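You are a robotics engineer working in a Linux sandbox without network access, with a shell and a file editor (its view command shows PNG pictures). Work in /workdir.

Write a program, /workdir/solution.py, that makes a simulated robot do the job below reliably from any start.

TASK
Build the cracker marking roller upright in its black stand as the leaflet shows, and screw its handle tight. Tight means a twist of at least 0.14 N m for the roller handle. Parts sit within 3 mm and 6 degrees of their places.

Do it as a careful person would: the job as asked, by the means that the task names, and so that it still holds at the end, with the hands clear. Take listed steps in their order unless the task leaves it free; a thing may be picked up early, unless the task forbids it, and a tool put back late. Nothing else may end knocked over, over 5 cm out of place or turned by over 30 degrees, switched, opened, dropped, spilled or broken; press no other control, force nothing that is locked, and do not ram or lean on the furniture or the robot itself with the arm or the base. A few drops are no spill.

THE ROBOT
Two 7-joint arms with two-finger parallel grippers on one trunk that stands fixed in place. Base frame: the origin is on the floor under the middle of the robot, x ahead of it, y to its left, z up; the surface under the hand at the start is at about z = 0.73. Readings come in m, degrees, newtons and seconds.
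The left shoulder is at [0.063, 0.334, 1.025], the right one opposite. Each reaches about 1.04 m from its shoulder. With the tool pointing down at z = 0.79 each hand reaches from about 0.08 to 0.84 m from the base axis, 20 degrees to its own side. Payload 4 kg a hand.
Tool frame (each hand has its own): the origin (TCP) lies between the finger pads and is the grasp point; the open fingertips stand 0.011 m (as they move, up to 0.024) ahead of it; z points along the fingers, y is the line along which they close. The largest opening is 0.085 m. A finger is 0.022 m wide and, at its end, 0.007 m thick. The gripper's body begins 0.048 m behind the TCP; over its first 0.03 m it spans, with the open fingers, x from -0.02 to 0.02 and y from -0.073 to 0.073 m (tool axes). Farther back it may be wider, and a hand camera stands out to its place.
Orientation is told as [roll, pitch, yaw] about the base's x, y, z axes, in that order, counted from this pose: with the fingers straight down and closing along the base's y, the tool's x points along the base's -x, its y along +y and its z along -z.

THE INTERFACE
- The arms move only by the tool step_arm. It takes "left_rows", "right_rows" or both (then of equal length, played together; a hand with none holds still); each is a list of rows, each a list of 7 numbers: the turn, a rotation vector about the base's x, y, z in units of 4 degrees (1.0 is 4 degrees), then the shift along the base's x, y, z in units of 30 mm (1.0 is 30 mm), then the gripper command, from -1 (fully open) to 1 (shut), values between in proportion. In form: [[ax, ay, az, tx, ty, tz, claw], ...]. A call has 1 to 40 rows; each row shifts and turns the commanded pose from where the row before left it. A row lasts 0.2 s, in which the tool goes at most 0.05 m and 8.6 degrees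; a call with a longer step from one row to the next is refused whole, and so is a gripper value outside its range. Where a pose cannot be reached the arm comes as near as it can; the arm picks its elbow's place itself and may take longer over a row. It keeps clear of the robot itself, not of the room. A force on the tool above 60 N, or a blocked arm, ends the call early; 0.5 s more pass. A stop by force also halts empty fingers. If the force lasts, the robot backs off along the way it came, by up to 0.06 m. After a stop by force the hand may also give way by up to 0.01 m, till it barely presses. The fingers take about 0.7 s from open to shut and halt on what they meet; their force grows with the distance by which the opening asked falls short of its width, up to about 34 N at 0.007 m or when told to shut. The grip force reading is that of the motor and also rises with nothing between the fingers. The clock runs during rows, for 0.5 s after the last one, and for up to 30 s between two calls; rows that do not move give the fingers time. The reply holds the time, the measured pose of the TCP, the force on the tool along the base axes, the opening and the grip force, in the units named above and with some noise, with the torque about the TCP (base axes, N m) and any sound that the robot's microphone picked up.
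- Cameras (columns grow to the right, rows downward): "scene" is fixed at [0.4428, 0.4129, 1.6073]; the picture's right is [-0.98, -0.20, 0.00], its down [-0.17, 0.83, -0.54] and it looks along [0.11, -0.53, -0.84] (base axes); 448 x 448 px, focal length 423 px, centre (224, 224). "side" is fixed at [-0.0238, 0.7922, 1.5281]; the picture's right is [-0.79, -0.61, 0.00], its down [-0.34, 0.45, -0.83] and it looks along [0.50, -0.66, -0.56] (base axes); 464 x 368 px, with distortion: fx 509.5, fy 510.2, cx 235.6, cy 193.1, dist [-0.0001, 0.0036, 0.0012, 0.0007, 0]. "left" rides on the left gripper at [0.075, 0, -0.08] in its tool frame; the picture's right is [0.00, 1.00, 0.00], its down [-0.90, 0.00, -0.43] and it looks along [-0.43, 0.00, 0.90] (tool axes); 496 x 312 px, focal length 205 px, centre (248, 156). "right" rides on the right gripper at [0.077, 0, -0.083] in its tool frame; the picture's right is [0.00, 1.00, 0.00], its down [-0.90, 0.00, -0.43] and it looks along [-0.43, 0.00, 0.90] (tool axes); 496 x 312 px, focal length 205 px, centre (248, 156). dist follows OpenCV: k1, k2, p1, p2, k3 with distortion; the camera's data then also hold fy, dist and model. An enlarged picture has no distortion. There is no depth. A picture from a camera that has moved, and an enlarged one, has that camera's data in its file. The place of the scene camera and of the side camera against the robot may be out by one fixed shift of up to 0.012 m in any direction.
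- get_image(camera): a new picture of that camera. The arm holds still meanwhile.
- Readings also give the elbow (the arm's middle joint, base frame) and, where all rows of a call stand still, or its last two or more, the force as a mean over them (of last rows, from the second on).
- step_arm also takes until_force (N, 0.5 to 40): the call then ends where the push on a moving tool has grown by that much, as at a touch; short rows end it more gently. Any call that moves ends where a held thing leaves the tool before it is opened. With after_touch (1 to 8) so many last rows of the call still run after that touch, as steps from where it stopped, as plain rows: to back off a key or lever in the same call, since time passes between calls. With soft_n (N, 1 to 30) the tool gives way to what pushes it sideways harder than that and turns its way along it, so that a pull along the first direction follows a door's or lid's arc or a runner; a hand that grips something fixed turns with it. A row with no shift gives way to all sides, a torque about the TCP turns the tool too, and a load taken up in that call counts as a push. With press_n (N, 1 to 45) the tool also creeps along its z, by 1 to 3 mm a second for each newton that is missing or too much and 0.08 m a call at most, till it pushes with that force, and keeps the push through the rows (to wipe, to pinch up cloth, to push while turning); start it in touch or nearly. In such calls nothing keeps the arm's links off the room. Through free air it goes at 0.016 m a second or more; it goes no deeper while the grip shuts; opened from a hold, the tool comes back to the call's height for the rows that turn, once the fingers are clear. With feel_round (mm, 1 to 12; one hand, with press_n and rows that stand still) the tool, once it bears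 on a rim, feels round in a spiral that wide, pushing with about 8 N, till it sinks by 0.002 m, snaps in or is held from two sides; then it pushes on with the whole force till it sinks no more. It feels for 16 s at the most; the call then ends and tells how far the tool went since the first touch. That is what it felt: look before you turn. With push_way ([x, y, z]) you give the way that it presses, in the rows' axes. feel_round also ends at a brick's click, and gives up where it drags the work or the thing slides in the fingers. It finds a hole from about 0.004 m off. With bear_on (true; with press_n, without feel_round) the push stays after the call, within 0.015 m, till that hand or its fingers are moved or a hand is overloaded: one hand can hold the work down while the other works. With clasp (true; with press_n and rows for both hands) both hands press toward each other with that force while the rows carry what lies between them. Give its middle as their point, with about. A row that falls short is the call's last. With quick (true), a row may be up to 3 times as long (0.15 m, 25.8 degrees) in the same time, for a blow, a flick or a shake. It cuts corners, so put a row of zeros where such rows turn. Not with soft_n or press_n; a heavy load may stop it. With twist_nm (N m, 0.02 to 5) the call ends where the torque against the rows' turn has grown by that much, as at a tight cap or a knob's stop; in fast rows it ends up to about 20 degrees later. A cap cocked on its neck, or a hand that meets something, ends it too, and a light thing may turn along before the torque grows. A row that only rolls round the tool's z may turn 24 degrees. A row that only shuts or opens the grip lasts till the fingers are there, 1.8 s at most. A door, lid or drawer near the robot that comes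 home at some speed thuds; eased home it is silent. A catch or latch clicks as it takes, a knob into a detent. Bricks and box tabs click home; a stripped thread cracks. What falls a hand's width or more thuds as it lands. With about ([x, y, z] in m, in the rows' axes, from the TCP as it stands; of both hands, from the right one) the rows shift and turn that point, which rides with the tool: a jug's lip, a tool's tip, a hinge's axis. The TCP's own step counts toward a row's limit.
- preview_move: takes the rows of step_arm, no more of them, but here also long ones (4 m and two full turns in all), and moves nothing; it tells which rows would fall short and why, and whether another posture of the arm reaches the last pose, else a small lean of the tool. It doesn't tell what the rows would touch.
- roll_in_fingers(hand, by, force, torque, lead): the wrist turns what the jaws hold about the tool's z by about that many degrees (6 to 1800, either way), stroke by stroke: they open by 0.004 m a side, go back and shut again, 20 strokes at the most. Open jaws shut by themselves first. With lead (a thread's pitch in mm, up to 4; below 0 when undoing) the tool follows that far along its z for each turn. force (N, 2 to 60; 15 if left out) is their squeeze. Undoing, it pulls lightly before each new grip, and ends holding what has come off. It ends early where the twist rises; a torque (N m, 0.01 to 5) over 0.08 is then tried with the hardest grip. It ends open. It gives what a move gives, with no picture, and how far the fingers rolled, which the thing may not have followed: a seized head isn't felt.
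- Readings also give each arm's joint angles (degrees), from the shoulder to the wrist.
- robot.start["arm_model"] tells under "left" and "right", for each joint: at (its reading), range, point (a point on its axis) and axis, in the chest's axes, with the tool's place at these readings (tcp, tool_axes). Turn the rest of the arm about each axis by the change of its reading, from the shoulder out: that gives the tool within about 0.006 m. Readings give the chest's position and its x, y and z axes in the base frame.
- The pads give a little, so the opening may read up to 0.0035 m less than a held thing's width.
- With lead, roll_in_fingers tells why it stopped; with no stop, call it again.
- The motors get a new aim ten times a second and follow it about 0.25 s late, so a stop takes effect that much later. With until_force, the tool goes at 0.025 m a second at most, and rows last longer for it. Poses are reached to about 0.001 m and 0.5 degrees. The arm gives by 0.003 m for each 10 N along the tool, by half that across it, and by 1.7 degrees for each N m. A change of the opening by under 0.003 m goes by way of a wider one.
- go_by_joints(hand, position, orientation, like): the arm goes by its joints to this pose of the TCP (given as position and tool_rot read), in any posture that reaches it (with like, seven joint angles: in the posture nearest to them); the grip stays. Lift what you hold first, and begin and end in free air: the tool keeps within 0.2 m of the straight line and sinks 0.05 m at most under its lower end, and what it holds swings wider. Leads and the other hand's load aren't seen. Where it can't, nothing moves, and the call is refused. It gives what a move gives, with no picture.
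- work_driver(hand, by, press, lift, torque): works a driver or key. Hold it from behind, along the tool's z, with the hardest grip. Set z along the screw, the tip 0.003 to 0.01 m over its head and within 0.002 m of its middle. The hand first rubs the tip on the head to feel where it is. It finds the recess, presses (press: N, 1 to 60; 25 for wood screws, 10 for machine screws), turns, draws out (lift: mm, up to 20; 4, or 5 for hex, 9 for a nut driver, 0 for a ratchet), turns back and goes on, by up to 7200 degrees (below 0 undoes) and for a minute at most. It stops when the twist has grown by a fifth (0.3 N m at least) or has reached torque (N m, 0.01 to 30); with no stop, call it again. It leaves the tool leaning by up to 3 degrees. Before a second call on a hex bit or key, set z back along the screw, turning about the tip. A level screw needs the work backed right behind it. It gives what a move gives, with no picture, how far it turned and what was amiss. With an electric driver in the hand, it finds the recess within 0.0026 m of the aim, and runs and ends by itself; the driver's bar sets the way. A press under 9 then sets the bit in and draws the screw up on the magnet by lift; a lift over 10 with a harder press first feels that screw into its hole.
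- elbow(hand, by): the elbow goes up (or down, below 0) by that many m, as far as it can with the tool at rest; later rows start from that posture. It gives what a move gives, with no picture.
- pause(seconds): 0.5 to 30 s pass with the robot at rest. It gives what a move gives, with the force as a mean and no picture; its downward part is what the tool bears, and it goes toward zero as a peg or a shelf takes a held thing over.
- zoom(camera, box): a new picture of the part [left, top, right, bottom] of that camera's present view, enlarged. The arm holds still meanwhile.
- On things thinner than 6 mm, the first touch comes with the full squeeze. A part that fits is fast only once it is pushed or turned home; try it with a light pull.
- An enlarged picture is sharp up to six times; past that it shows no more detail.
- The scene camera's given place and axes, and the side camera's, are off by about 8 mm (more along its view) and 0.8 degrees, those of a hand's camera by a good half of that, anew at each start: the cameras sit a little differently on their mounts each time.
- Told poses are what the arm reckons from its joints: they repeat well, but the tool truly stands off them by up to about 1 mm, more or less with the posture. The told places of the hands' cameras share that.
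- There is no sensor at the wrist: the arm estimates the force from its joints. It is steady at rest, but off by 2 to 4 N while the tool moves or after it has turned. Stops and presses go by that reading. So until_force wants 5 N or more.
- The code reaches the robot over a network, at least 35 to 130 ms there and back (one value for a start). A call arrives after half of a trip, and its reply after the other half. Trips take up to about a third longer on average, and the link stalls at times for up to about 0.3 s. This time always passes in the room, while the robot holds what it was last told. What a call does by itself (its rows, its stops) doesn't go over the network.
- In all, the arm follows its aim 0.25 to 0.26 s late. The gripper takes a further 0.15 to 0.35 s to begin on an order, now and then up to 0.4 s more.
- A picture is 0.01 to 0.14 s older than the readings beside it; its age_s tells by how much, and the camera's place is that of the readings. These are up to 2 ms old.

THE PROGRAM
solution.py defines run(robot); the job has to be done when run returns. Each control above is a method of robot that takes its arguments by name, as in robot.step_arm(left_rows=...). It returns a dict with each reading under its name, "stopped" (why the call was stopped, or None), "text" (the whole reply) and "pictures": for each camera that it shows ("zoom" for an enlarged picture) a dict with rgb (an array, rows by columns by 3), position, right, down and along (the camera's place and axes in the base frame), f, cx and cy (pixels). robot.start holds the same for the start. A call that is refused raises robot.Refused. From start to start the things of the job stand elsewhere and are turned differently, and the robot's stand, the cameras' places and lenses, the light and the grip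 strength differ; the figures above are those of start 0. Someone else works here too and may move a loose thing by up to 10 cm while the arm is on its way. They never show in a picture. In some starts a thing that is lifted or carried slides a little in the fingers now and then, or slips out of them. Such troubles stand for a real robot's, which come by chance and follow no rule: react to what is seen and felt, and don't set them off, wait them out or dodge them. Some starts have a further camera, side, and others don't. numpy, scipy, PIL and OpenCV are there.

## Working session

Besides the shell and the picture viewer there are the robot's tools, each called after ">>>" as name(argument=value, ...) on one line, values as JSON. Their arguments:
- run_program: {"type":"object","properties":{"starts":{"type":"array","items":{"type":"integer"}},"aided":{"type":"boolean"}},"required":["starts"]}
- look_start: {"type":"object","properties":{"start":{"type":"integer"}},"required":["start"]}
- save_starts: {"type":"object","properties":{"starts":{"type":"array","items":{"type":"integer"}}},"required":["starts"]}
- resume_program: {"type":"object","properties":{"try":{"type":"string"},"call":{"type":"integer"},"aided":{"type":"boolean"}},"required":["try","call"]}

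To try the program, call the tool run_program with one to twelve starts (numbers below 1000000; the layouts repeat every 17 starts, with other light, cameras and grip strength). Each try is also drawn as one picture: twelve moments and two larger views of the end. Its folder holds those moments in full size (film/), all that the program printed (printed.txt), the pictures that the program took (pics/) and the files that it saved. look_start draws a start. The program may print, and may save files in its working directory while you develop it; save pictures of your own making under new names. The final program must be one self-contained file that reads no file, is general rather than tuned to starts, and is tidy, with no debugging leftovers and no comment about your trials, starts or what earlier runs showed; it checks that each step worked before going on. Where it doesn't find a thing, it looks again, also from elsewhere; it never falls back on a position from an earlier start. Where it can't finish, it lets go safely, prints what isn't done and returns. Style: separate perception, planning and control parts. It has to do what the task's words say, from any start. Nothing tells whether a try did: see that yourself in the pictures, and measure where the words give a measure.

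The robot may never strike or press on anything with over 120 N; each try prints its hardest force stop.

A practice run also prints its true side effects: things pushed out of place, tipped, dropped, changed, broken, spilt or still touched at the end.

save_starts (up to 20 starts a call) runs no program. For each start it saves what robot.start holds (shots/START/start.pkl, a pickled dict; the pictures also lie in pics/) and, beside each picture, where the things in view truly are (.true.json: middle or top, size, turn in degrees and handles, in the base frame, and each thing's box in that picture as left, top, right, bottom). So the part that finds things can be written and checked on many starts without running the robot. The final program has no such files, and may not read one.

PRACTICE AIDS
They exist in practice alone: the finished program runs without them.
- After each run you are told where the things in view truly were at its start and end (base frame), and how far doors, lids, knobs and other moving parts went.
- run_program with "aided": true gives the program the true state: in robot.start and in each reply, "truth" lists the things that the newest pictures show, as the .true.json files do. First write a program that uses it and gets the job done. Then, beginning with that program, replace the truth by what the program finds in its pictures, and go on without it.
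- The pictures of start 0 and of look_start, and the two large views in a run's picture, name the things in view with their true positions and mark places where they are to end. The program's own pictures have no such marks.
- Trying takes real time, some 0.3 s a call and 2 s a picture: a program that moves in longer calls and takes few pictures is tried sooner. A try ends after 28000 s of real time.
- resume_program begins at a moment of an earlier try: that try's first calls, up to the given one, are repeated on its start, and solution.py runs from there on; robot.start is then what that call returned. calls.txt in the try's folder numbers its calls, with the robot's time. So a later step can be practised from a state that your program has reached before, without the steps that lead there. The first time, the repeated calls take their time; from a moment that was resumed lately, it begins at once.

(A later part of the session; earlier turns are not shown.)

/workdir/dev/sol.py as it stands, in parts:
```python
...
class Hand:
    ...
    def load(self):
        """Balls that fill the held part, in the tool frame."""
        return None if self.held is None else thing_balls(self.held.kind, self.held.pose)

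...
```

>>> run_program(starts=[51,65,52,54,56,59,61,62,66,67,70,75])

```text
start 51: the program ran to its end; ended at 1221 s after 537 calls; force stops 0; side effects: none; picture: runs/027_start51/film.png
truly, at the start (base frame, m): roller stand middle [0.656, -0.075, 0.76], turned -19.0 degrees; roller axle middle [0.48, -0.07, 0.752], turned 98.0 degrees; guide ring middle [0.712, -0.344, 0.745], turned 115.0 degrees; short spacer middle [0.457, 0.109, 0.746], turned -84.0 degrees; marking wheel middle [0.573, 0.042, 0.746], turned -163.0 degrees; long spacer middle [0.44, -0.279, 0.751], turned -31.0 degrees; marking wheel middle [0.648, -0.235, 0.746], turned -126.0 degrees; long spacer middle [0.714, 0.138, 0.751], turned 122.0 degrees; marking wheel middle [0.421, 0.19, 0.746], turned 28.0 degrees; short spacer middle [0.603, -0.359, 0.746], turned 144.0 degrees; guide ring middle [0.545, 0.135, 0.745], turned 120.0 degrees; roller handle middle [0.802, -0.09, 0.742], turned 41.0 degrees; grey prep board middle [0.58, -0.06, 0.735], turned -90.0 degrees
truly, at the end (base frame, m): roller stand middle [0.656, -0.075, 0.76], turned -19.0 degrees; roller axle middle [0.656, -0.075, 0.846], turned -111.0 degrees; guide ring middle [0.656, -0.075, 0.924], turned 155.0 degrees; short spacer middle [0.656, -0.075, 0.822], turned -137.0 degrees; marking wheel middle [0.656, -0.075, 0.834], turned -171.0 degrees; long spacer middle [0.656, -0.075, 0.884], turned 38.0 degrees; marking wheel middle [0.656, -0.075, 0.868], turned -87.0 degrees; long spacer middle [0.656, -0.075, 0.851], turned 114.0 degrees; marking wheel middle [0.656, -0.075, 0.901], turned -140.0 degrees; short spacer middle [0.656, -0.075, 0.913], turned -144.0 degrees; guide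 ring middle [0.656, -0.075, 0.811], turned 144.0 degrees; roller handle middle [0.656, -0.075, 0.961], turned 144.0 degrees
Step 1: the axle is in place.
Step 2: the guide ring is in place.
Step 3: the short spacer is in place.
With the marking wheel: the marking wheel has left the fingers.
Step 4: the marking wheel is in place.
Step 5: the long spacer is in place.
Step 6: the marking wheel is in place.
Step 7: the long spacer is in place.
With the marking wheel: no marking wheel is to be seen.
Step 8: the marking wheel is in place.
Step 9: the short spacer is in place.
Step 10: the guide ring is in place.
The handle bears a twist of 0.76 N m.
Step 11: the handle is in place.
The roller is built.

start 65: the program ran to its end; ended at 976 s after 465 calls; force stops 0; side effects: none; picture: runs/027_start65/film.png
truly, at the start (base frame, m): roller stand middle [0.513, -0.013, 0.76], turned -88.0 degrees; roller axle middle [0.283, -0.123, 0.752], turned 104.0 degrees; guide ring middle [0.351, -0.484, 0.742], turned -108.0 degrees; short spacer middle [0.317, 0.03, 0.746], turned -110.0 degrees; marking wheel middle [0.497, 0.099, 0.746], turned 14.0 degrees; long spacer middle [0.209, -0.059, 0.746], turned 163.0 degrees; marking wheel middle [0.533, -0.178, 0.746], turned -166.0 degrees; long spacer middle [0.216, 0.088, 0.747], turned -123.0 degrees; marking wheel middle [0.382, -0.118, 0.746], turned 68.0 degrees; short spacer middle [0.381, -0.024, 0.746], turned -41.0 degrees; guide ring middle [0.509, 0.217, 0.745], turned 133.0 degrees; roller handle middle [0.309, -0.413, 0.77], turned -22.0 degrees; grey prep board middle [0.383, -0.115, 0.735], turned -91.0 degrees; leaflet middle [0.726, -0.176, 0.863], turned -77.0 degrees
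truly, at the end (base frame, m): roller stand middle [0.513, -0.013, 0.76], turned -89.0 degrees; roller axle middle [0.513, -0.013, 0.846], turned -90.0 degrees; guide ring middle [0.513, -0.013, 0.924], turned 44.0 degrees; short spacer middle [0.513, -0.013, 0.913], turned 172.0 degrees; marking wheel middle [0.513, -0.012, 0.834], turned 29.0 degrees; long spacer middle [0.513, -0.013, 0.851], turned -120.0 degrees; marking wheel middle [0.513, -0.013, 0.868], turned -135.0 degrees; long spacer middle [0.513, -0.013, 0.884], turned 100.0 degrees; marking wheel middle [0.513, -0.013, 0.901], turned 67.0 degrees; short spacer middle [0.513, -0.013, 0.822], turned 18.0 degrees; guide ring middle [0.513, -0.013, 0.811], turned 131.0 degrees; roller handle middle [0.513, -0.013, 0.961], turned 105.0 degrees; red cloth middle [0.589, -0.614, 0.735], its own corners [[0.724, -0.544, 0.731], [0.717, -0.689, 0.731], [0.467, -0.715, 0.731], [0.459, -0.578, 0.731]], 56% lying open; cream cloth middle [0.607, 0.4, 0.739], its own corners [[0.484, 0.305, 0.731], [0.491, 0.456, 0.731], [0.729, 0.5, 0.731], [0.728, 0.34, 0.731]], 43% lying open; leaflet middle [0.726, -0.176, 0.863], turned -77.0 degrees
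Step 1: the axle is in place.
Step 2: the guide ring is in place.
Step 3: the short spacer is in place.
Step 4: the marking wheel is in place.
Step 5: the long spacer is in place.
Step 6: the marking wheel is in place.
Step 7: the long spacer is in place.
Step 8: the marking wheel is in place.
Step 9: the short spacer is in place.
Step 10: the guide ring is in place.
With the handle: the handle is no longer where it was.
The handle bears a twist of 0.52 N m.
Step 11: the handle is in place.
The roller is built.

start 52: the program ran to its end; ended at 878 s after 427 calls; force stops 0; side effects: none; picture: runs/027_start52/film.png
truly, at the start (base frame, m): roller stand middle [0.563, -0.112, 0.76], turned 99.0 degrees; roller axle middle [0.38, -0.12, 0.752], turned 99.0 degrees; guide ring middle [0.346, -0.386, 0.745], turned -71.0 degrees; short spacer middle [0.353, 0.027, 0.746], turned -141.0 degrees; marking wheel middle [0.431, 0.13, 0.746], turned 124.0 degrees; long spacer middle [0.525, -0.294, 0.751], turned 82.0 degrees; marking wheel middle [0.536, -0.368, 0.746], turned 142.0 degrees; long spacer middle [0.452, -0.058, 0.751], turned -114.0 degrees; marking wheel middle [0.53, 0.069, 0.746], turned 71.0 degrees; short spacer middle [0.54, -0.457, 0.746], turned -15.0 degrees; guide ring middle [0.624, 0.131, 0.745], turned -31.0 degrees; roller handle middle [0.386, -0.253, 0.77], turned -13.0 degrees; grey prep board middle [0.48, -0.11, 0.735], turned -90.0 degrees; red cloth middle [0.69, -0.614, 0.735], its own corners [[0.825, -0.543, 0.731], [0.818, -0.689, 0.731], [0.567, -0.714, 0.731], [0.56, -0.578, 0.731]], 56% lying open; leaflet middle [0.795, -0.172, 0.863], turned -79.0 degrees
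truly, at the end (base frame, m): roller stand middle [0.563, -0.112, 0.76], turned 99.0 degrees; roller axle middle [0.563, -0.112, 0.846], turned 7.0 degrees; guide ring middle [0.563, -0.112, 0.924], turned 25.0 degrees; short spacer middle [0.563, -0.112, 0.822], turned -151.0 degrees; marking wheel middle [0.563, -0.112, 0.868], turned 99.0 degrees; long spacer middle [0.563, -0.112, 0.884], turned 149.0 degrees; marking wheel middle [0.563, -0.112, 0.901], turned -138.0 degrees; long spacer middle [0.563, -0.112, 0.851], turned -93.0 degrees; marking wheel middle [0.563, -0.112, 0.834], turned 48.0 degrees; short spacer middle [0.563, -0.112, 0.913], turned 51.0 degrees; guide ring middle [0.563, -0.111, 0.811], turned -70.0 degrees; roller handle middle [0.563, -0.112, 0.961], turned 112.0 degrees; grey prep board middle [0.48, -0.11, 0.735], turned -90.0 degrees; red cloth middle [0.69, -0.614, 0.735], its own corners [[0.825, -0.543, 0.731], [0.818, -0.689, 0.731], [0.567, -0.714, 0.731], [0.56, -0.578, 0.731]], 56% lying open
Step 1: the axle is in place.
Step 2: the guide ring is in place.
With the short spacer: the fingers shut to 0.000 m, which is not the short spacer.
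Step 3: the short spacer is in place.
Step 4: the marking wheel is in place.
Step 5: the long spacer is in place.
Step 6: the marking wheel is in place.
Step 7: the long spacer is in place.
Step 8: the marking wheel is in place.
Step 9: the short spacer is in place.
Step 10: the guide ring is in place.
The handle bears a twist of 0.54 N m.
Step 11: the handle is in place.
The roller is built.

start 54: the program ran to its end; ended at 799 s after 400 calls; force stops 0; side effects: none; picture: runs/027_start54/film.png
truly, at the start (base frame, m): roller stand middle [0.687, -0.038, 0.76], turned -136.0 degrees; roller axle middle [0.48, -0.07, 0.752], turned 102.0 degrees; guide ring middle [0.427, -0.286, 0.745], turned 49.0 degrees; short spacer middle [0.451, 0.23, 0.746], turned -143.0 degrees; marking wheel middle [0.603, 0.183, 0.746], turned -130.0 degrees; long spacer middle [0.534, -0.286, 0.751], turned 14.0 degrees; marking wheel middle [0.469, -0.417, 0.746], turned 166.0 degrees; long spacer middle [0.522, 0.316, 0.746], turned 64.0 degrees; marking wheel middle [0.483, 0.134, 0.746], turned 131.0 degrees; short spacer middle [0.567, 0.109, 0.746], turned 145.0 degrees; guide ring middle [0.703, 0.153, 0.745], turned 125.0 degrees; roller handle middle [0.395, -0.042, 0.76], turned 175.0 degrees; grey prep board middle [0.58, -0.06, 0.735], turned -90.0 degrees
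truly, at the end (base frame, m): roller stand middle [0.687, -0.038, 0.76], turned -136.0 degrees; roller axle middle [0.687, -0.038, 0.846], turned -48.0 degrees; guide ring middle [0.687, -0.037, 0.924], turned 134.0 degrees; short spacer middle [0.687, -0.037, 0.913], turned 168.0 degrees; marking wheel middle [0.687, -0.038, 0.834], turned -103.0 degrees; long spacer middle [0.687, -0.038, 0.851], turned 55.0 degrees; marking wheel middle [0.687, -0.037, 0.901], turned -94.0 degrees; long spacer middle [0.687, -0.037, 0.884], turned -42.0 degrees; marking wheel middle [0.687, -0.037, 0.868], turned 82.0 degrees; short spacer middle [0.687, -0.038, 0.822], turned -174.0 degrees; guide ring middle [0.687, -0.038, 0.811], turned 121.0 degrees; roller handle middle [0.687, -0.038, 0.961], turned 72.0 degrees
Step 1: the axle is in place.
Step 2: the guide ring is in place.
Step 3: the short spacer is in place.
Step 4: the marking wheel is in place.
Step 5: the long spacer is in place.
Step 6: the marking wheel is in place.
Step 7: the long spacer is in place.
Step 8: the marking wheel is in place.
Step 9: the short spacer is in place.
Step 10: the guide ring is in place.
The handle bears a twist of 0.48 N m.
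Step 11: the handle is in place.
The roller is built.

start 56: the program ran to its end; ended at 778 s after 391 calls; force stops 0; side effects: none; picture: runs/027_start56/film.png
truly, at the start (base frame, m): roller stand middle [0.686, 0.038, 0.76], turned 75.0 degrees; roller axle middle [0.482, -0.058, 0.752], turned 102.0 degrees; guide ring middle [0.672, -0.152, 0.745], turned 31.0 degrees; short spacer middle [0.559, 0.059, 0.746], turned 84.0 degrees; marking wheel middle [0.423, 0.132, 0.746], turned -47.0 degrees; long spacer middle [0.589, -0.405, 0.751], turned 24.0 degrees; marking wheel middle [0.552, -0.26, 0.746], turned 62.0 degrees; long spacer middle [0.754, 0.242, 0.746], turned -69.0 degrees; marking wheel middle [0.668, 0.218, 0.746], turned -24.0 degrees; short spacer middle [0.418, -0.322, 0.744], turned 117.0 degrees; guide ring middle [0.413, 0.256, 0.743], turned 53.0 degrees; roller handle middle [0.613, -0.222, 0.77], turned -177.0 degrees; grey prep board middle [0.582, -0.048, 0.735], turned -90.0 degrees; red cloth middle [0.789, -0.564, 0.735], its own corners [[0.924, -0.494, 0.731], [0.917, -0.639, 0.731], [0.667, -0.665, 0.731], [0.659, -0.528, 0.731]], 56% lying open
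truly, at the end (base frame, m): roller stand middle [0.686, 0.038, 0.76], turned 75.0 degrees; roller axle middle [0.686, 0.038, 0.846], turned -18.0 degrees; guide ring middle [0.686, 0.038, 0.811], turned 58.0 degrees; short spacer middle [0.686, 0.038, 0.822], turned 96.0 degrees; marking wheel middle [0.686, 0.038, 0.868], turned -36.0 degrees; long spacer middle [0.686, 0.038, 0.851], turned 109.0 degrees; marking wheel middle [0.686, 0.038, 0.901], turned 104.0 degrees; long spacer middle [0.686, 0.038, 0.884], turned -153.0 degrees; marking wheel middle [0.686, 0.038, 0.834], turned -57.0 degrees; short spacer middle [0.686, 0.038, 0.913], turned -100.0 degrees; guide ring middle [0.686, 0.038, 0.924], turned 33.0 degrees; roller handle middle [0.686, 0.038, 0.961], turned 162.0 degrees
truly, parts that move: white cracker carton right side turns from 90 (shut) to 0 (open) degrees: 0 at the start, 0 to 0 on the way, 0 at the end; white cracker carton right back ear turns from 90 (shut) to 0 (open) degrees: 0 at the start, 0 to 0 on the way, 0 at the end; white cracker carton right lid wing turns from 90 (shut) to 0 (open) degrees: 0 at the start, 0 to 0 on the way, 0 at the end
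Step 1: the axle is in place.
Step 2: the guide ring is in place.
Step 3: the short spacer is in place.
Step 4: the marking wheel is in place.
Step 5: the long spacer is in place.
Step 6: the marking wheel is in place.
Step 7: the long spacer is in place.
Step 8: the marking wheel is in place.
Step 9: the short spacer is in place.
Step 10: the guide ring is in place.
The handle bears a twist of 0.50 N m.
Step 11: the handle is in place.
The roller is built.

start 59: the program ran to its end; ended at 832 s after 413 calls; force stops 0; side effects: none; picture: runs/027_start59/film.png
truly, at the start (base frame, m): roller stand middle [0.693, -0.039, 0.76], turned 6.0 degrees; roller axle middle [0.475, -0.111, 0.752], turned 100.0 degrees; guide ring middle [0.602, -0.45, 0.745], turned -1.0 degrees; short spacer middle [0.549, 0.248, 0.746], turned -47.0 degrees; marking wheel middle [0.556, -0.111, 0.746], turned 160.0 degrees; long spacer middle [0.537, -0.183, 0.751], turned -154.0 degrees; marking wheel middle [0.684, -0.278, 0.746], turned -31.0 degrees; long spacer middle [0.712, 0.243, 0.751], turned -178.0 degrees; marking wheel middle [0.479, 0.053, 0.746], turned 85.0 degrees; short spacer middle [0.401, -0.289, 0.743], turned -173.0 degrees; guide ring middle [0.572, 0.078, 0.745], turned 100.0 degrees; roller handle middle [0.436, -0.023, 0.77], turned -39.0 degrees; grey prep board middle [0.575, -0.105, 0.735], turned -92.0 degrees
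truly, at the end (base frame, m): roller stand middle [0.693, -0.039, 0.76], turned 6.0 degrees; roller axle middle [0.693, -0.039, 0.846], turned -86.0 degrees; guide ring middle [0.693, -0.04, 0.924], turned 77.0 degrees; short spacer middle [0.693, -0.04, 0.822], turned -86.0 degrees; marking wheel middle [0.693, -0.039, 0.868], turned -165.0 degrees; long spacer middle [0.693, -0.04, 0.884], turned -116.0 degrees; marking wheel middle [0.693, -0.039, 0.834], turned 18.0 degrees; long spacer middle [0.693, -0.04, 0.851], turned 167.0 degrees; marking wheel middle [0.693, -0.039, 0.901], turned 62.0 degrees; short spacer middle [0.693, -0.04, 0.913], turned 77.0 degrees; guide ring middle [0.692, -0.039, 0.811], turned 118.0 degrees; roller handle middle [0.693, -0.039, 0.961], turned -117.0 degrees; grey prep board middle [0.575, -0.105, 0.735], turned -92.0 degrees
Step 1: the axle is in place.
Step 2: the guide ring is in place.
Step 3: the short spacer is in place.
Step 4: the marking wheel is in place.
Step 5: the long spacer is in place.
Step 6: the marking wheel is in place.
Step 7: the long spacer is in place.
Step 8: the marking wheel is in place.
Step 9: the short spacer is in place.
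Step 10: the guide ring is in place.
The handle bears a twist of 0.32 N m.
Step 11: the handle is in place.
The roller is built.

start 61: the program ran to its end; ended at 834 s after 413 calls; force stops 0; side effects: none; picture: runs/027_start61/film.png
truly, at the start (base frame, m): roller stand middle [0.474, -0.049, 0.76], turned 83.0 degrees; roller axle middle [0.38, -0.07, 0.752], turned 89.0 degrees; guide ring middle [0.383, -0.394, 0.745], turned 90.0 degrees; short spacer middle [0.586, 0.285, 0.746], turned 114.0 degrees; marking wheel middle [0.342, 0.219, 0.746], turned 131.0 degrees; long spacer middle [0.5, -0.399, 0.751], turned 94.0 degrees; marking wheel middle [0.313, -0.238, 0.743], turned -73.0 degrees; long spacer middle [0.563, 0.196, 0.751], turned -17.0 degrees; marking wheel middle [0.341, 0.099, 0.746], turned 131.0 degrees; short spacer middle [0.572, -0.393, 0.746], turned -114.0 degrees; guide ring middle [0.639, -0.031, 0.745], turned 107.0 degrees; roller handle middle [0.542, 0.14, 0.77], turned 40.0 degrees; grey prep board middle [0.48, -0.06, 0.735], turned -90.0 degrees; leaflet middle [0.809, -0.002, 0.863], turned -90.0 degrees
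truly, at the end (base frame, m): roller stand middle [0.474, -0.049, 0.76], turned 83.0 degrees; roller axle middle [0.474, -0.049, 0.846], turned -99.0 degrees; guide ring middle [0.474, -0.049, 0.924], turned -131.0 degrees; short spacer middle [0.474, -0.049, 0.822], turned 104.0 degrees; marking wheel middle [0.473, -0.049, 0.868], turned 91.0 degrees; long spacer middle [0.474, -0.049, 0.884], turned -173.0 degrees; marking wheel middle [0.474, -0.049, 0.901], turned -3.0 degrees; long spacer middle [0.474, -0.049, 0.851], turned -26.0 degrees; marking wheel middle [0.473, -0.049, 0.834], turned 167.0 degrees; short spacer middle [0.474, -0.049, 0.913], turned -48.0 degrees; guide ring middle [0.474, -0.049, 0.811], turned 81.0 degrees; roller handle middle [0.474, -0.049, 0.961], turned 36.0 degrees; red cloth middle [0.69, -0.564, 0.735], its own corners [[0.825, -0.493, 0.731], [0.818, -0.639, 0.731], [0.567, -0.664, 0.731], [0.56, -0.528, 0.731]], 56% lying open
Step 1: the axle is in place.
Step 2: the guide ring is in place.
Step 3: the short spacer is in place.
Step 4: the marking wheel is in place.
Step 5: the long spacer is in place.
Step 6: the marking wheel is in place.
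Step 7: the long spacer is in place.
Step 8: the marking wheel is in place.
Step 9: the short spacer is in place.
Step 10: the guide ring is in place.
The handle bears a twist of 0.41 N m.
Step 11: the handle is in place.
The roller is built.

start 62: the program ran to its end; ended at 988 s after 463 calls; force stops 0; side effects: none; picture: runs/027_start62/film.png
truly, at the start (base frame, m): roller stand middle [0.615, -0.072, 0.76], turned 5.0 degrees; roller axle middle [0.38, -0.12, 0.752], turned 105.0 degrees; guide ring middle [0.468, -0.233, 0.745], turned -133.0 degrees; short spacer middle [0.339, 0.173, 0.746], turned -122.0 degrees; marking wheel middle [0.474, -0.004, 0.746], turned 11.0 degrees; long spacer middle [0.445, -0.111, 0.751], turned -137.0 degrees; marking wheel middle [0.622, -0.348, 0.746], turned -105.0 degrees; long spacer middle [0.514, -0.137, 0.751], turned -62.0 degrees; marking wheel middle [0.632, 0.219, 0.746], turned -141.0 degrees; short spacer middle [0.504, -0.475, 0.744], turned 154.0 degrees; guide ring middle [0.635, 0.099, 0.745], turned 172.0 degrees; roller handle middle [0.352, -0.273, 0.77], turned 169.0 degrees; grey prep board middle [0.48, -0.11, 0.735], turned -90.0 degrees; leaflet middle [0.81, -0.007, 0.863], turned -91.0 degrees; red cloth middle [0.69, -0.614, 0.735], its own corners [[0.825, -0.543, 0.731], [0.818, -0.689, 0.731], [0.567, -0.714, 0.731], [0.56, -0.578, 0.731]], 56% lying open
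truly, at the end (base frame, m): roller stand middle [0.615, -0.072, 0.76], turned 4.0 degrees; roller axle middle [0.615, -0.072, 0.846], turned -88.0 degrees; guide ring middle [0.615, -0.072, 0.924], turned -107.0 degrees; short spacer middle [0.615, -0.072, 0.822], turned -150.0 degrees; marking wheel middle [0.615, -0.072, 0.868], turned 2.0 degrees; long spacer middle [0.615, -0.072, 0.851], turned -103.0 degrees; marking wheel middle [0.616, -0.072, 0.834], turned -58.0 degrees; long spacer middle [0.615, -0.072, 0.884], turned -60.0 degrees; marking wheel middle [0.615, -0.072, 0.901], turned 144.0 degrees; short spacer middle [0.615, -0.072, 0.913], turned -134.0 degrees; guide ring middle [0.615, -0.072, 0.811], turned 140.0 degrees; roller handle middle [0.615, -0.072, 0.961], turned 62.0 degrees; grey prep board middle [0.48, -0.11, 0.735], turned -90.0 degrees; red cloth middle [0.69, -0.614, 0.735], its own corners [[0.825, -0.543, 0.731], [0.818, -0.689, 0.731], [0.567, -0.714, 0.731], [0.56, -0.578, 0.731]], 56% lying open
Step 1: the axle is in place.
With the guide ring: the guide ring has left the fingers.
Step 2: the guide ring is in place.
Step 3: the short spacer is in place.
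Step 4: the marking wheel is in place.
Step 5: the long spacer is in place.
With the marking wheel: the marking wheel has left the fingers.
Step 6: the marking wheel is in place.
Step 7: the long spacer is in place.
Step 8: the marking wheel is in place.
Step 9: the short spacer is in place.
Step 10: the guide ring is in place.
The handle bears a twist of 0.26 N m.
Step 11: the handle is in place.
The roller is built.

start 66: the program ran to its end; ended at 846 s after 416 calls; force stops 0; side effects: none; picture: runs/027_start66/film.png
truly, at the start (base frame, m): roller stand middle [0.708, -0.034, 0.76], turned -102.0 degrees; roller axle middle [0.48, -0.07, 0.752], turned 104.0 degrees; guide ring middle [0.714, -0.395, 0.745], turned 24.0 degrees; short spacer middle [0.439, 0.156, 0.746], turned 0.0 degrees; marking wheel middle [0.568, 0.241, 0.746], turned 61.0 degrees; long spacer middle [0.649, -0.18, 0.751], turned 132.0 degrees; marking wheel middle [0.417, -0.338, 0.745], turned -110.0 degrees; long spacer middle [0.591, -0.031, 0.751], turned 2.0 degrees; marking wheel middle [0.427, 0.08, 0.746], turned 3.0 degrees; short spacer middle [0.737, 0.095, 0.746], turned -121.0 degrees; guide ring middle [0.715, 0.19, 0.745], turned 7.0 degrees; roller handle middle [0.73, -0.23, 0.77], turned -51.0 degrees; grey prep board middle [0.58, -0.06, 0.735], turned -90.0 degrees
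truly, at the end (base frame, m): roller stand middle [0.708, -0.034, 0.76], turned -102.0 degrees; roller axle middle [0.708, -0.034, 0.846], turned -13.0 degrees; guide ring middle [0.708, -0.034, 0.924], turned 88.0 degrees; short spacer middle [0.708, -0.034, 0.913], turned -2.0 degrees; marking wheel middle [0.709, -0.034, 0.834], turned 33.0 degrees; long spacer middle [0.709, -0.034, 0.884], turned -159.0 degrees; marking wheel middle [0.708, -0.034, 0.901], turned 54.0 degrees; long spacer middle [0.708, -0.035, 0.851], turned 19.0 degrees; marking wheel middle [0.708, -0.035, 0.868], turned 19.0 degrees; short spacer middle [0.708, -0.035, 0.822], turned -120.0 degrees; guide ring middle [0.708, -0.035, 0.811], turned 9.0 degrees; roller handle middle [0.708, -0.034, 0.961], turned -29.0 degrees; spice jar middle [0.376, -0.519, 1.34], turned -167.0 degrees; spice jar middle [0.469, -0.523, 1.34], turned 168.0 degrees
Step 1: the axle is in place.
Step 2: the guide ring is in place.
Step 3: the short spacer is in place.
Step 4: the marking wheel is in place.
With the long spacer: the fingers shut to 0.000 m, which is not the long spacer.
Step 5: the long spacer is in place.
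Step 6: the marking wheel is in place.
Step 7: the long spacer is in place.
Step 8: the marking wheel is in place.
Step 9: the short spacer is in place.
Step 10: the guide ring is in place.
The handle bears a twist of 0.57 N m.
Step 11: the handle is in place.
The roller is built.

start 67: the program ran to its end; ended at 889 s after 430 calls; force stops 0; side effects: none; picture: runs/027_start67/film.png
truly, at the start (base frame, m): roller stand middle [0.521, -0.102, 0.76], turned -133.0 degrees; roller axle middle [0.33, -0.12, 0.752], turned 100.0 degrees; guide ring middle [0.306, -0.359, 0.745], turned 10.0 degrees; short spacer middle [0.392, 0.249, 0.746], turned 35.0 degrees; marking wheel middle [0.321, 0.063, 0.746], turned 143.0 degrees; long spacer middle [0.283, -0.242, 0.751], turned -100.0 degrees; marking wheel middle [0.458, -0.459, 0.746], turned -174.0 degrees; long spacer middle [0.417, 0.175, 0.751], turned 117.0 degrees; marking wheel middle [0.532, 0.223, 0.746], turned 99.0 degrees; short spacer middle [0.529, -0.358, 0.746], turned -15.0 degrees; guide ring middle [0.573, 0.11, 0.745], turned 175.0 degrees; roller handle middle [0.537, -0.441, 0.77], turned 88.0 degrees; grey prep board middle [0.43, -0.11, 0.735], turned -90.0 degrees; red cloth middle [0.64, -0.614, 0.735], its own corners [[0.775, -0.543, 0.731], [0.768, -0.689, 0.731], [0.517, -0.714, 0.731], [0.51, -0.578, 0.731]], 56% lying open
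truly, at the end (base frame, m): roller stand middle [0.521, -0.102, 0.76], turned -133.0 degrees; roller axle middle [0.521, -0.102, 0.846], turned -45.0 degrees; guide ring middle [0.521, -0.102, 0.924], turned 22.0 degrees; short spacer middle [0.522, -0.102, 0.913], turned -48.0 degrees; marking wheel middle [0.521, -0.102, 0.868], turned 149.0 degrees; long spacer middle [0.522, -0.102, 0.884], turned -31.0 degrees; marking wheel middle [0.521, -0.102, 0.901], turned -70.0 degrees; long spacer middle [0.521, -0.102, 0.851], turned 74.0 degrees; marking wheel middle [0.521, -0.102, 0.834], turned 31.0 degrees; short spacer middle [0.521, -0.102, 0.822], turned 28.0 degrees; guide ring middle [0.521, -0.101, 0.811], turned 177.0 degrees; roller handle middle [0.521, -0.102, 0.961], turned 135.0 degrees; red cloth middle [0.64, -0.614, 0.735], its own corners [[0.775, -0.543, 0.731], [0.768, -0.689, 0.731], [0.517, -0.714, 0.731], [0.51, -0.578, 0.731]], 56% lying open; leaflet middle [0.773, -0.169, 0.863], turned -104.0 degrees; grey prep board middle [0.43, -0.11, 0.735], turned -90.0 degrees; cream cloth middle [0.657, 0.4, 0.739], its own corners [[0.534, 0.305, 0.731], [0.541, 0.456, 0.731], [0.779, 0.501, 0.731], [0.778, 0.34, 0.731]], 43% lying open
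Step 1: the axle is in place.
Step 2: the guide ring is in place.
Step 3: the short spacer is in place.
Step 4: the marking wheel is in place.
Step 5: the long spacer is in place.
Step 6: the marking wheel is in place.
With the long spacer: the long spacer has left the fingers.
Step 7: the long spacer is in place.
Step 8: the marking wheel is in place.
Step 9: the short spacer is in place.
Step 10: the guide ring is in place.
The handle bears a twist of 0.46 N m.
Step 11: the handle is in place.
The roller is built.

start 70: the program ran to its end; ended at 1069 s after 503 calls; force stops 0; side effects: none; picture: runs/027_start70/film.png
truly, at the start (base frame, m): roller stand middle [0.464, 0.01, 0.76], turned -91.0 degrees; roller axle middle [0.378, -0.069, 0.752], turned 88.0 degrees; guide ring middle [0.453, -0.304, 0.745], turned -46.0 degrees; short spacer middle [0.515, 0.126, 0.746], turned 10.0 degrees; marking wheel middle [0.327, 0.169, 0.746], turned 28.0 degrees; long spacer middle [0.54, -0.383, 0.751], turned -72.0 degrees; marking wheel middle [0.641, -0.359, 0.744], turned -115.0 degrees; long spacer middle [0.65, -0.234, 0.746], turned 166.0 degrees; marking wheel middle [0.634, 0.012, 0.746], turned -145.0 degrees; short spacer middle [0.469, -0.423, 0.744], turned -169.0 degrees; guide ring middle [0.349, 0.279, 0.745], turned -151.0 degrees; roller handle middle [0.507, -0.231, 0.77], turned 165.0 degrees; red cloth middle [0.69, -0.564, 0.735], its own corners [[0.825, -0.493, 0.731], [0.818, -0.639, 0.731], [0.567, -0.664, 0.731], [0.56, -0.528, 0.731]], 56% lying open; grey prep board middle [0.478, -0.059, 0.735], turned -90.0 degrees
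truly, at the end (base frame, m): roller stand middle [0.464, 0.01, 0.76], turned -91.0 degrees; roller axle middle [0.463, 0.01, 0.846], turned -93.0 degrees; guide ring middle [0.464, 0.01, 0.924], turned 56.0 degrees; short spacer middle [0.463, 0.011, 0.822], turned -2.0 degrees; marking wheel middle [0.463, 0.01, 0.868], turned 10.0 degrees; long spacer middle [0.464, 0.01, 0.884], turned 30.0 degrees; marking wheel middle [0.463, 0.01, 0.901], turned 36.0 degrees; long spacer middle [0.464, 0.01, 0.851], turned -153.0 degrees; marking wheel middle [0.463, 0.01, 0.834], turned -170.0 degrees; short spacer middle [0.463, 0.01, 0.913], turned -153.0 degrees; guide ring middle [0.463, 0.01, 0.811], turned -141.0 degrees; roller handle middle [0.464, 0.01, 0.961], turned -153.0 degrees; red cloth middle [0.69, -0.564, 0.735], its own corners [[0.825, -0.493, 0.731], [0.818, -0.639, 0.731], [0.567, -0.664, 0.731], [0.56, -0.528, 0.731]], 56% lying open
truly, parts that move: white cracker carton right back ear turns from 90 (shut) to 0 (open) degrees: 0 at the start, 0 to 0 on the way, 0 at the end; white cracker carton right side turns from 90 (shut) to 0 (open) degrees: 0 at the start, 0 to 0 on the way, 0 at the end; white cracker carton right lid wing turns from 90 (shut) to 0 (open) degrees: 0 at the start, 0 to 0 on the way, 0 at the end; white cracker carton right front ear turns from 90 (shut) to 0 (open) degrees: -0 at the start, -0 to -0 on the way, -0 at the end
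Step 1: the axle is in place.
Step 2: the guide ring is in place.
Step 3: the short spacer is in place.
Step 4: the marking wheel is in place.
With the long spacer: the long spacer has left the fingers.
Step 5: the long spacer is in place.
With the marking wheel: the marking wheel has left the fingers.
Step 6: the marking wheel is in place.
Step 7: the long spacer is in place.
Step 8: the marking wheel is in place.
With the short spacer: the short spacer has left the fingers.
Step 9: the short spacer is in place.
Step 10: the guide ring is in place.
The handle bears a twist of 0.64 N m.
Step 11: the handle is in place.
The roller is built.

start 75: the program ran to its end; ended at 929 s after 430 calls; force stops 0; side effects: none; picture: runs/027_start75/film.png
truly, at the start (base frame, m): roller stand middle [0.682, -0.301, 0.76], turned 3.0 degrees; roller axle middle [0.471, -0.075, 0.752], turned 101.0 degrees; guide ring middle [0.557, -0.365, 0.745], turned -20.0 degrees; short spacer middle [0.664, 0.246, 0.746], turned 59.0 degrees; marking wheel middle [0.548, 0.107, 0.746], turned -39.0 degrees; long spacer middle [0.738, -0.203, 0.748], turned 99.0 degrees; marking wheel middle [0.565, -0.237, 0.746], turned -57.0 degrees; long spacer middle [0.72, -0.086, 0.751], turned -113.0 degrees; marking wheel middle [0.406, 0.207, 0.743], turned 55.0 degrees; short spacer middle [0.426, -0.324, 0.746], turned -5.0 degrees; guide ring middle [0.42, 0.115, 0.745], turned 98.0 degrees; roller handle middle [0.764, 0.097, 0.742], turned 52.0 degrees; grey prep board middle [0.571, -0.066, 0.735], turned -91.0 degrees; leaflet middle [0.889, 0.067, 0.863], turned -94.0 degrees
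truly, at the end (base frame, m): roller stand middle [0.682, -0.301, 0.76], turned 2.0 degrees; roller axle middle [0.682, -0.301, 0.846], turned -90.0 degrees; guide ring middle [0.682, -0.301, 0.811], turned -5.0 degrees; short spacer middle [0.681, -0.301, 0.913], turned -31.0 degrees; marking wheel middle [0.681, -0.301, 0.868], turned -70.0 degrees; long spacer middle [0.681, -0.301, 0.884], turned 15.0 degrees; marking wheel middle [0.682, -0.301, 0.834], turned -42.0 degrees; long spacer middle [0.682, -0.301, 0.851], turned -143.0 degrees; marking wheel middle [0.682, -0.301, 0.901], turned -126.0 degrees; short spacer middle [0.681, -0.301, 0.822], turned 40.0 degrees; guide ring middle [0.681, -0.301, 0.924], turned 83.0 degrees; roller handle middle [0.682, -0.301, 0.961], turned 120.0 degrees
Step 1: the axle is in place.
Step 2: the guide ring is in place.
Step 3: the short spacer is in place.
Step 4: the marking wheel is in place.
Step 5: the long spacer is in place.
Step 6: the marking wheel is in place.
Step 7: the long spacer is in place.
Step 8: the marking wheel is in place.
Step 9: the short spacer is in place.
Step 10: the guide ring is in place.
The handle bears a twist of 0.64 N m.
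Step 11: the handle is in place.
The roller is built.
```

View /workdir/runs/027_start51/film.png

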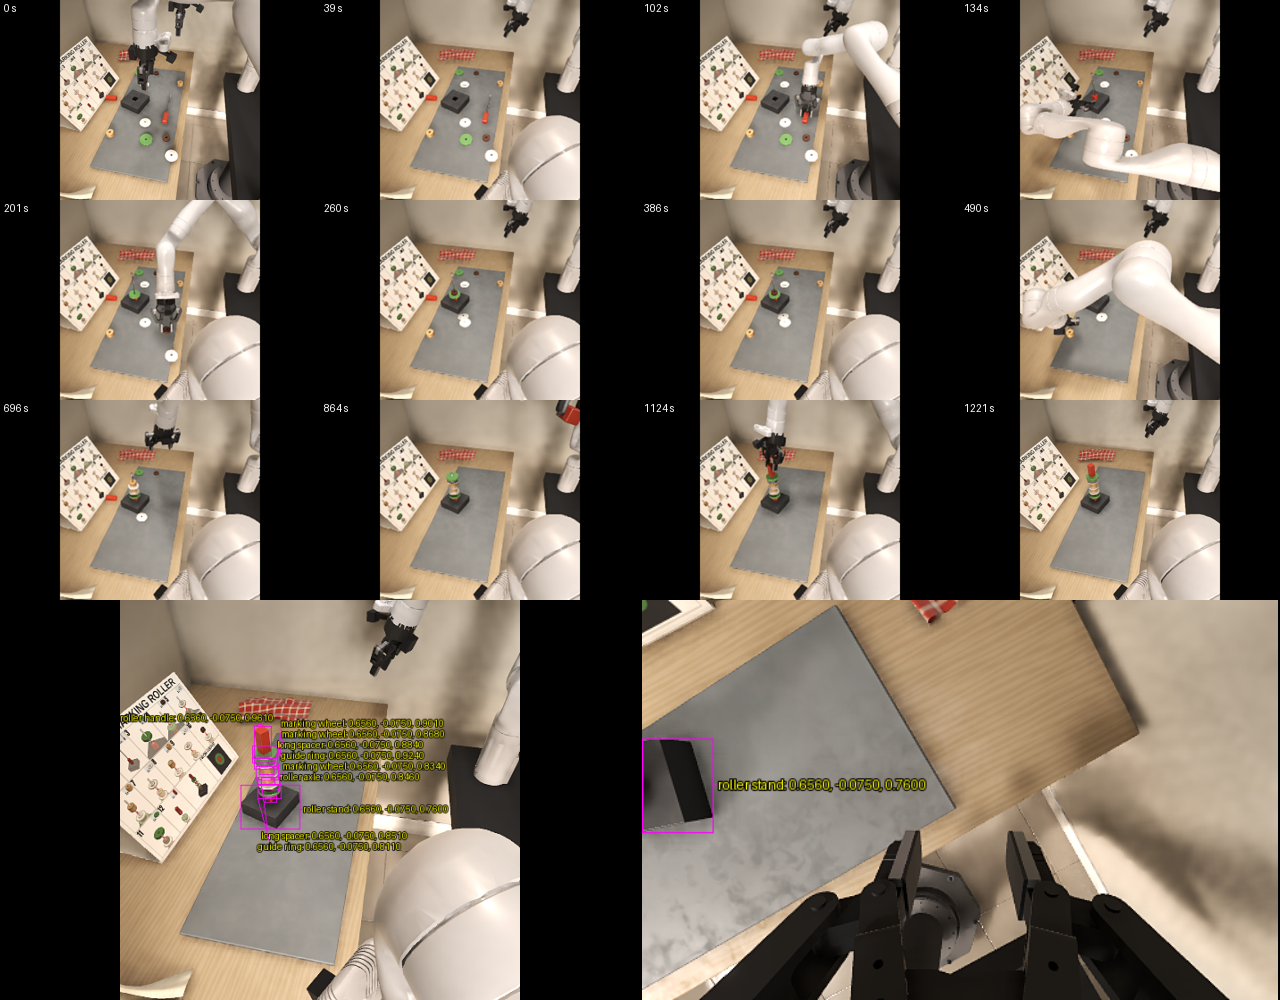

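```bash
cd /workdir; ls runs/027_start51/film; grep -c zoom runs/027_start51/calls.txt; python3 - <<'E'
import json,glob
for f in sorted(glob.glob('/workdir/runs/027_start51/pics/*zoom.json')):
    j=json.load(open(f)); 
    if j['position'][2]>1.12 and j['f']<320: print(f[-13:-10],[round(x,2) for x in j['position']],round(j['f']),end=' | ')
E
```

```text
00_0s.png
01_39s.png
02_102s.png
03_134s.png
04_201s.png
05_260s.png
06_386s.png
07_490s.png
08_696s.png
09_864s.png
10_1124s.png
11_1221s.png
89
010 [0.53, 0.15, 1.18] 307 | 015 [0.6, 0.24, 1.18] 307 | 023 [0.53, -0.25, 1.18] 307 | 028 [0.56, -0.15, 1.18] 307 | 140 [0.52, 0.14, 1.18] 307 | 144 [0.59, 0.22, 1.18] 307 | 149 [0.52, -0.26, 1.17] 307 | 153 [0.55, -0.17, 1.17] 307 | 159 [0.52, 0.11, 1.19] 307 | 163 [0.58, 0.2, 1.19] 307 | 168 [0.52, -0.29, 1.18] 307 | 171 [0.54, -0.19, 1.18] 307 | 177 [0.53, 0.1, 1.17] 307 | 180 [0.59, 0.19, 1.17] 307 | 186 [0.53, -0.3, 1.16] 307 | 189 [0.55, -0.2, 1.16] 307 | 329 [0.52, 0.14, 1.18] 307 | 332 [0.58, 0.22, 1.18] 307 | 337 [0.52, -0.26, 1.17] 307 | 340 [0.55, -0.17, 1.17] 307 | 
```

```bash
cd /workdir; python3 - <<'E'
import cv2,glob,numpy as np
F=sorted(glob.glob('runs/027_start51/pics/*zoom.png'))
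sel=[f for f in F if 130<=int(f[-12:-9])<=225]
print([f[-12:-9] for f in sel])
keep=[f for f in sel if int(f[-12:-9]) in (140,144,177)]+[f for f in sel if int(f[-12:-9])>189][:6]
ims=[cv2.putText(cv2.imread(f),f[-12:-9],(3,14),0,0.5,(0,255,255),1) for f in keep]
while len(ims)%3: ims.append(0*ims[0])
cv2.imwrite('/tmp/m.png',np.vstack([np.hstack(ims[i:i+3]) for i in range(0,len(ims),3)]))
E
sed -n 120,136p runs/027_start51/calls.txt
```

```text
['131', '140', '144', '149', '153', '159', '163', '168', '171', '177', '180', '186', '189', '193', '199', '207', '212', '215', '217']
120 282.2 s go_by_joints
121 283.5 s step_arm
122 285.1 s go_by_joints
123 286.4 s step_arm
124 286.5 s zoom
125 292.1 s go_by_joints
126 293.3 s step_arm
127 293.4 s zoom
128 312.1 s go_by_joints
129 313.4 s step_arm
130 319.5 s go_by_joints
131 320.7 s step_arm
132 320.8 s zoom
133 329.1 s go_by_joints
134 330.4 s step_arm
135 330.5 s zoom
136 334.3 s go_by_joints
```

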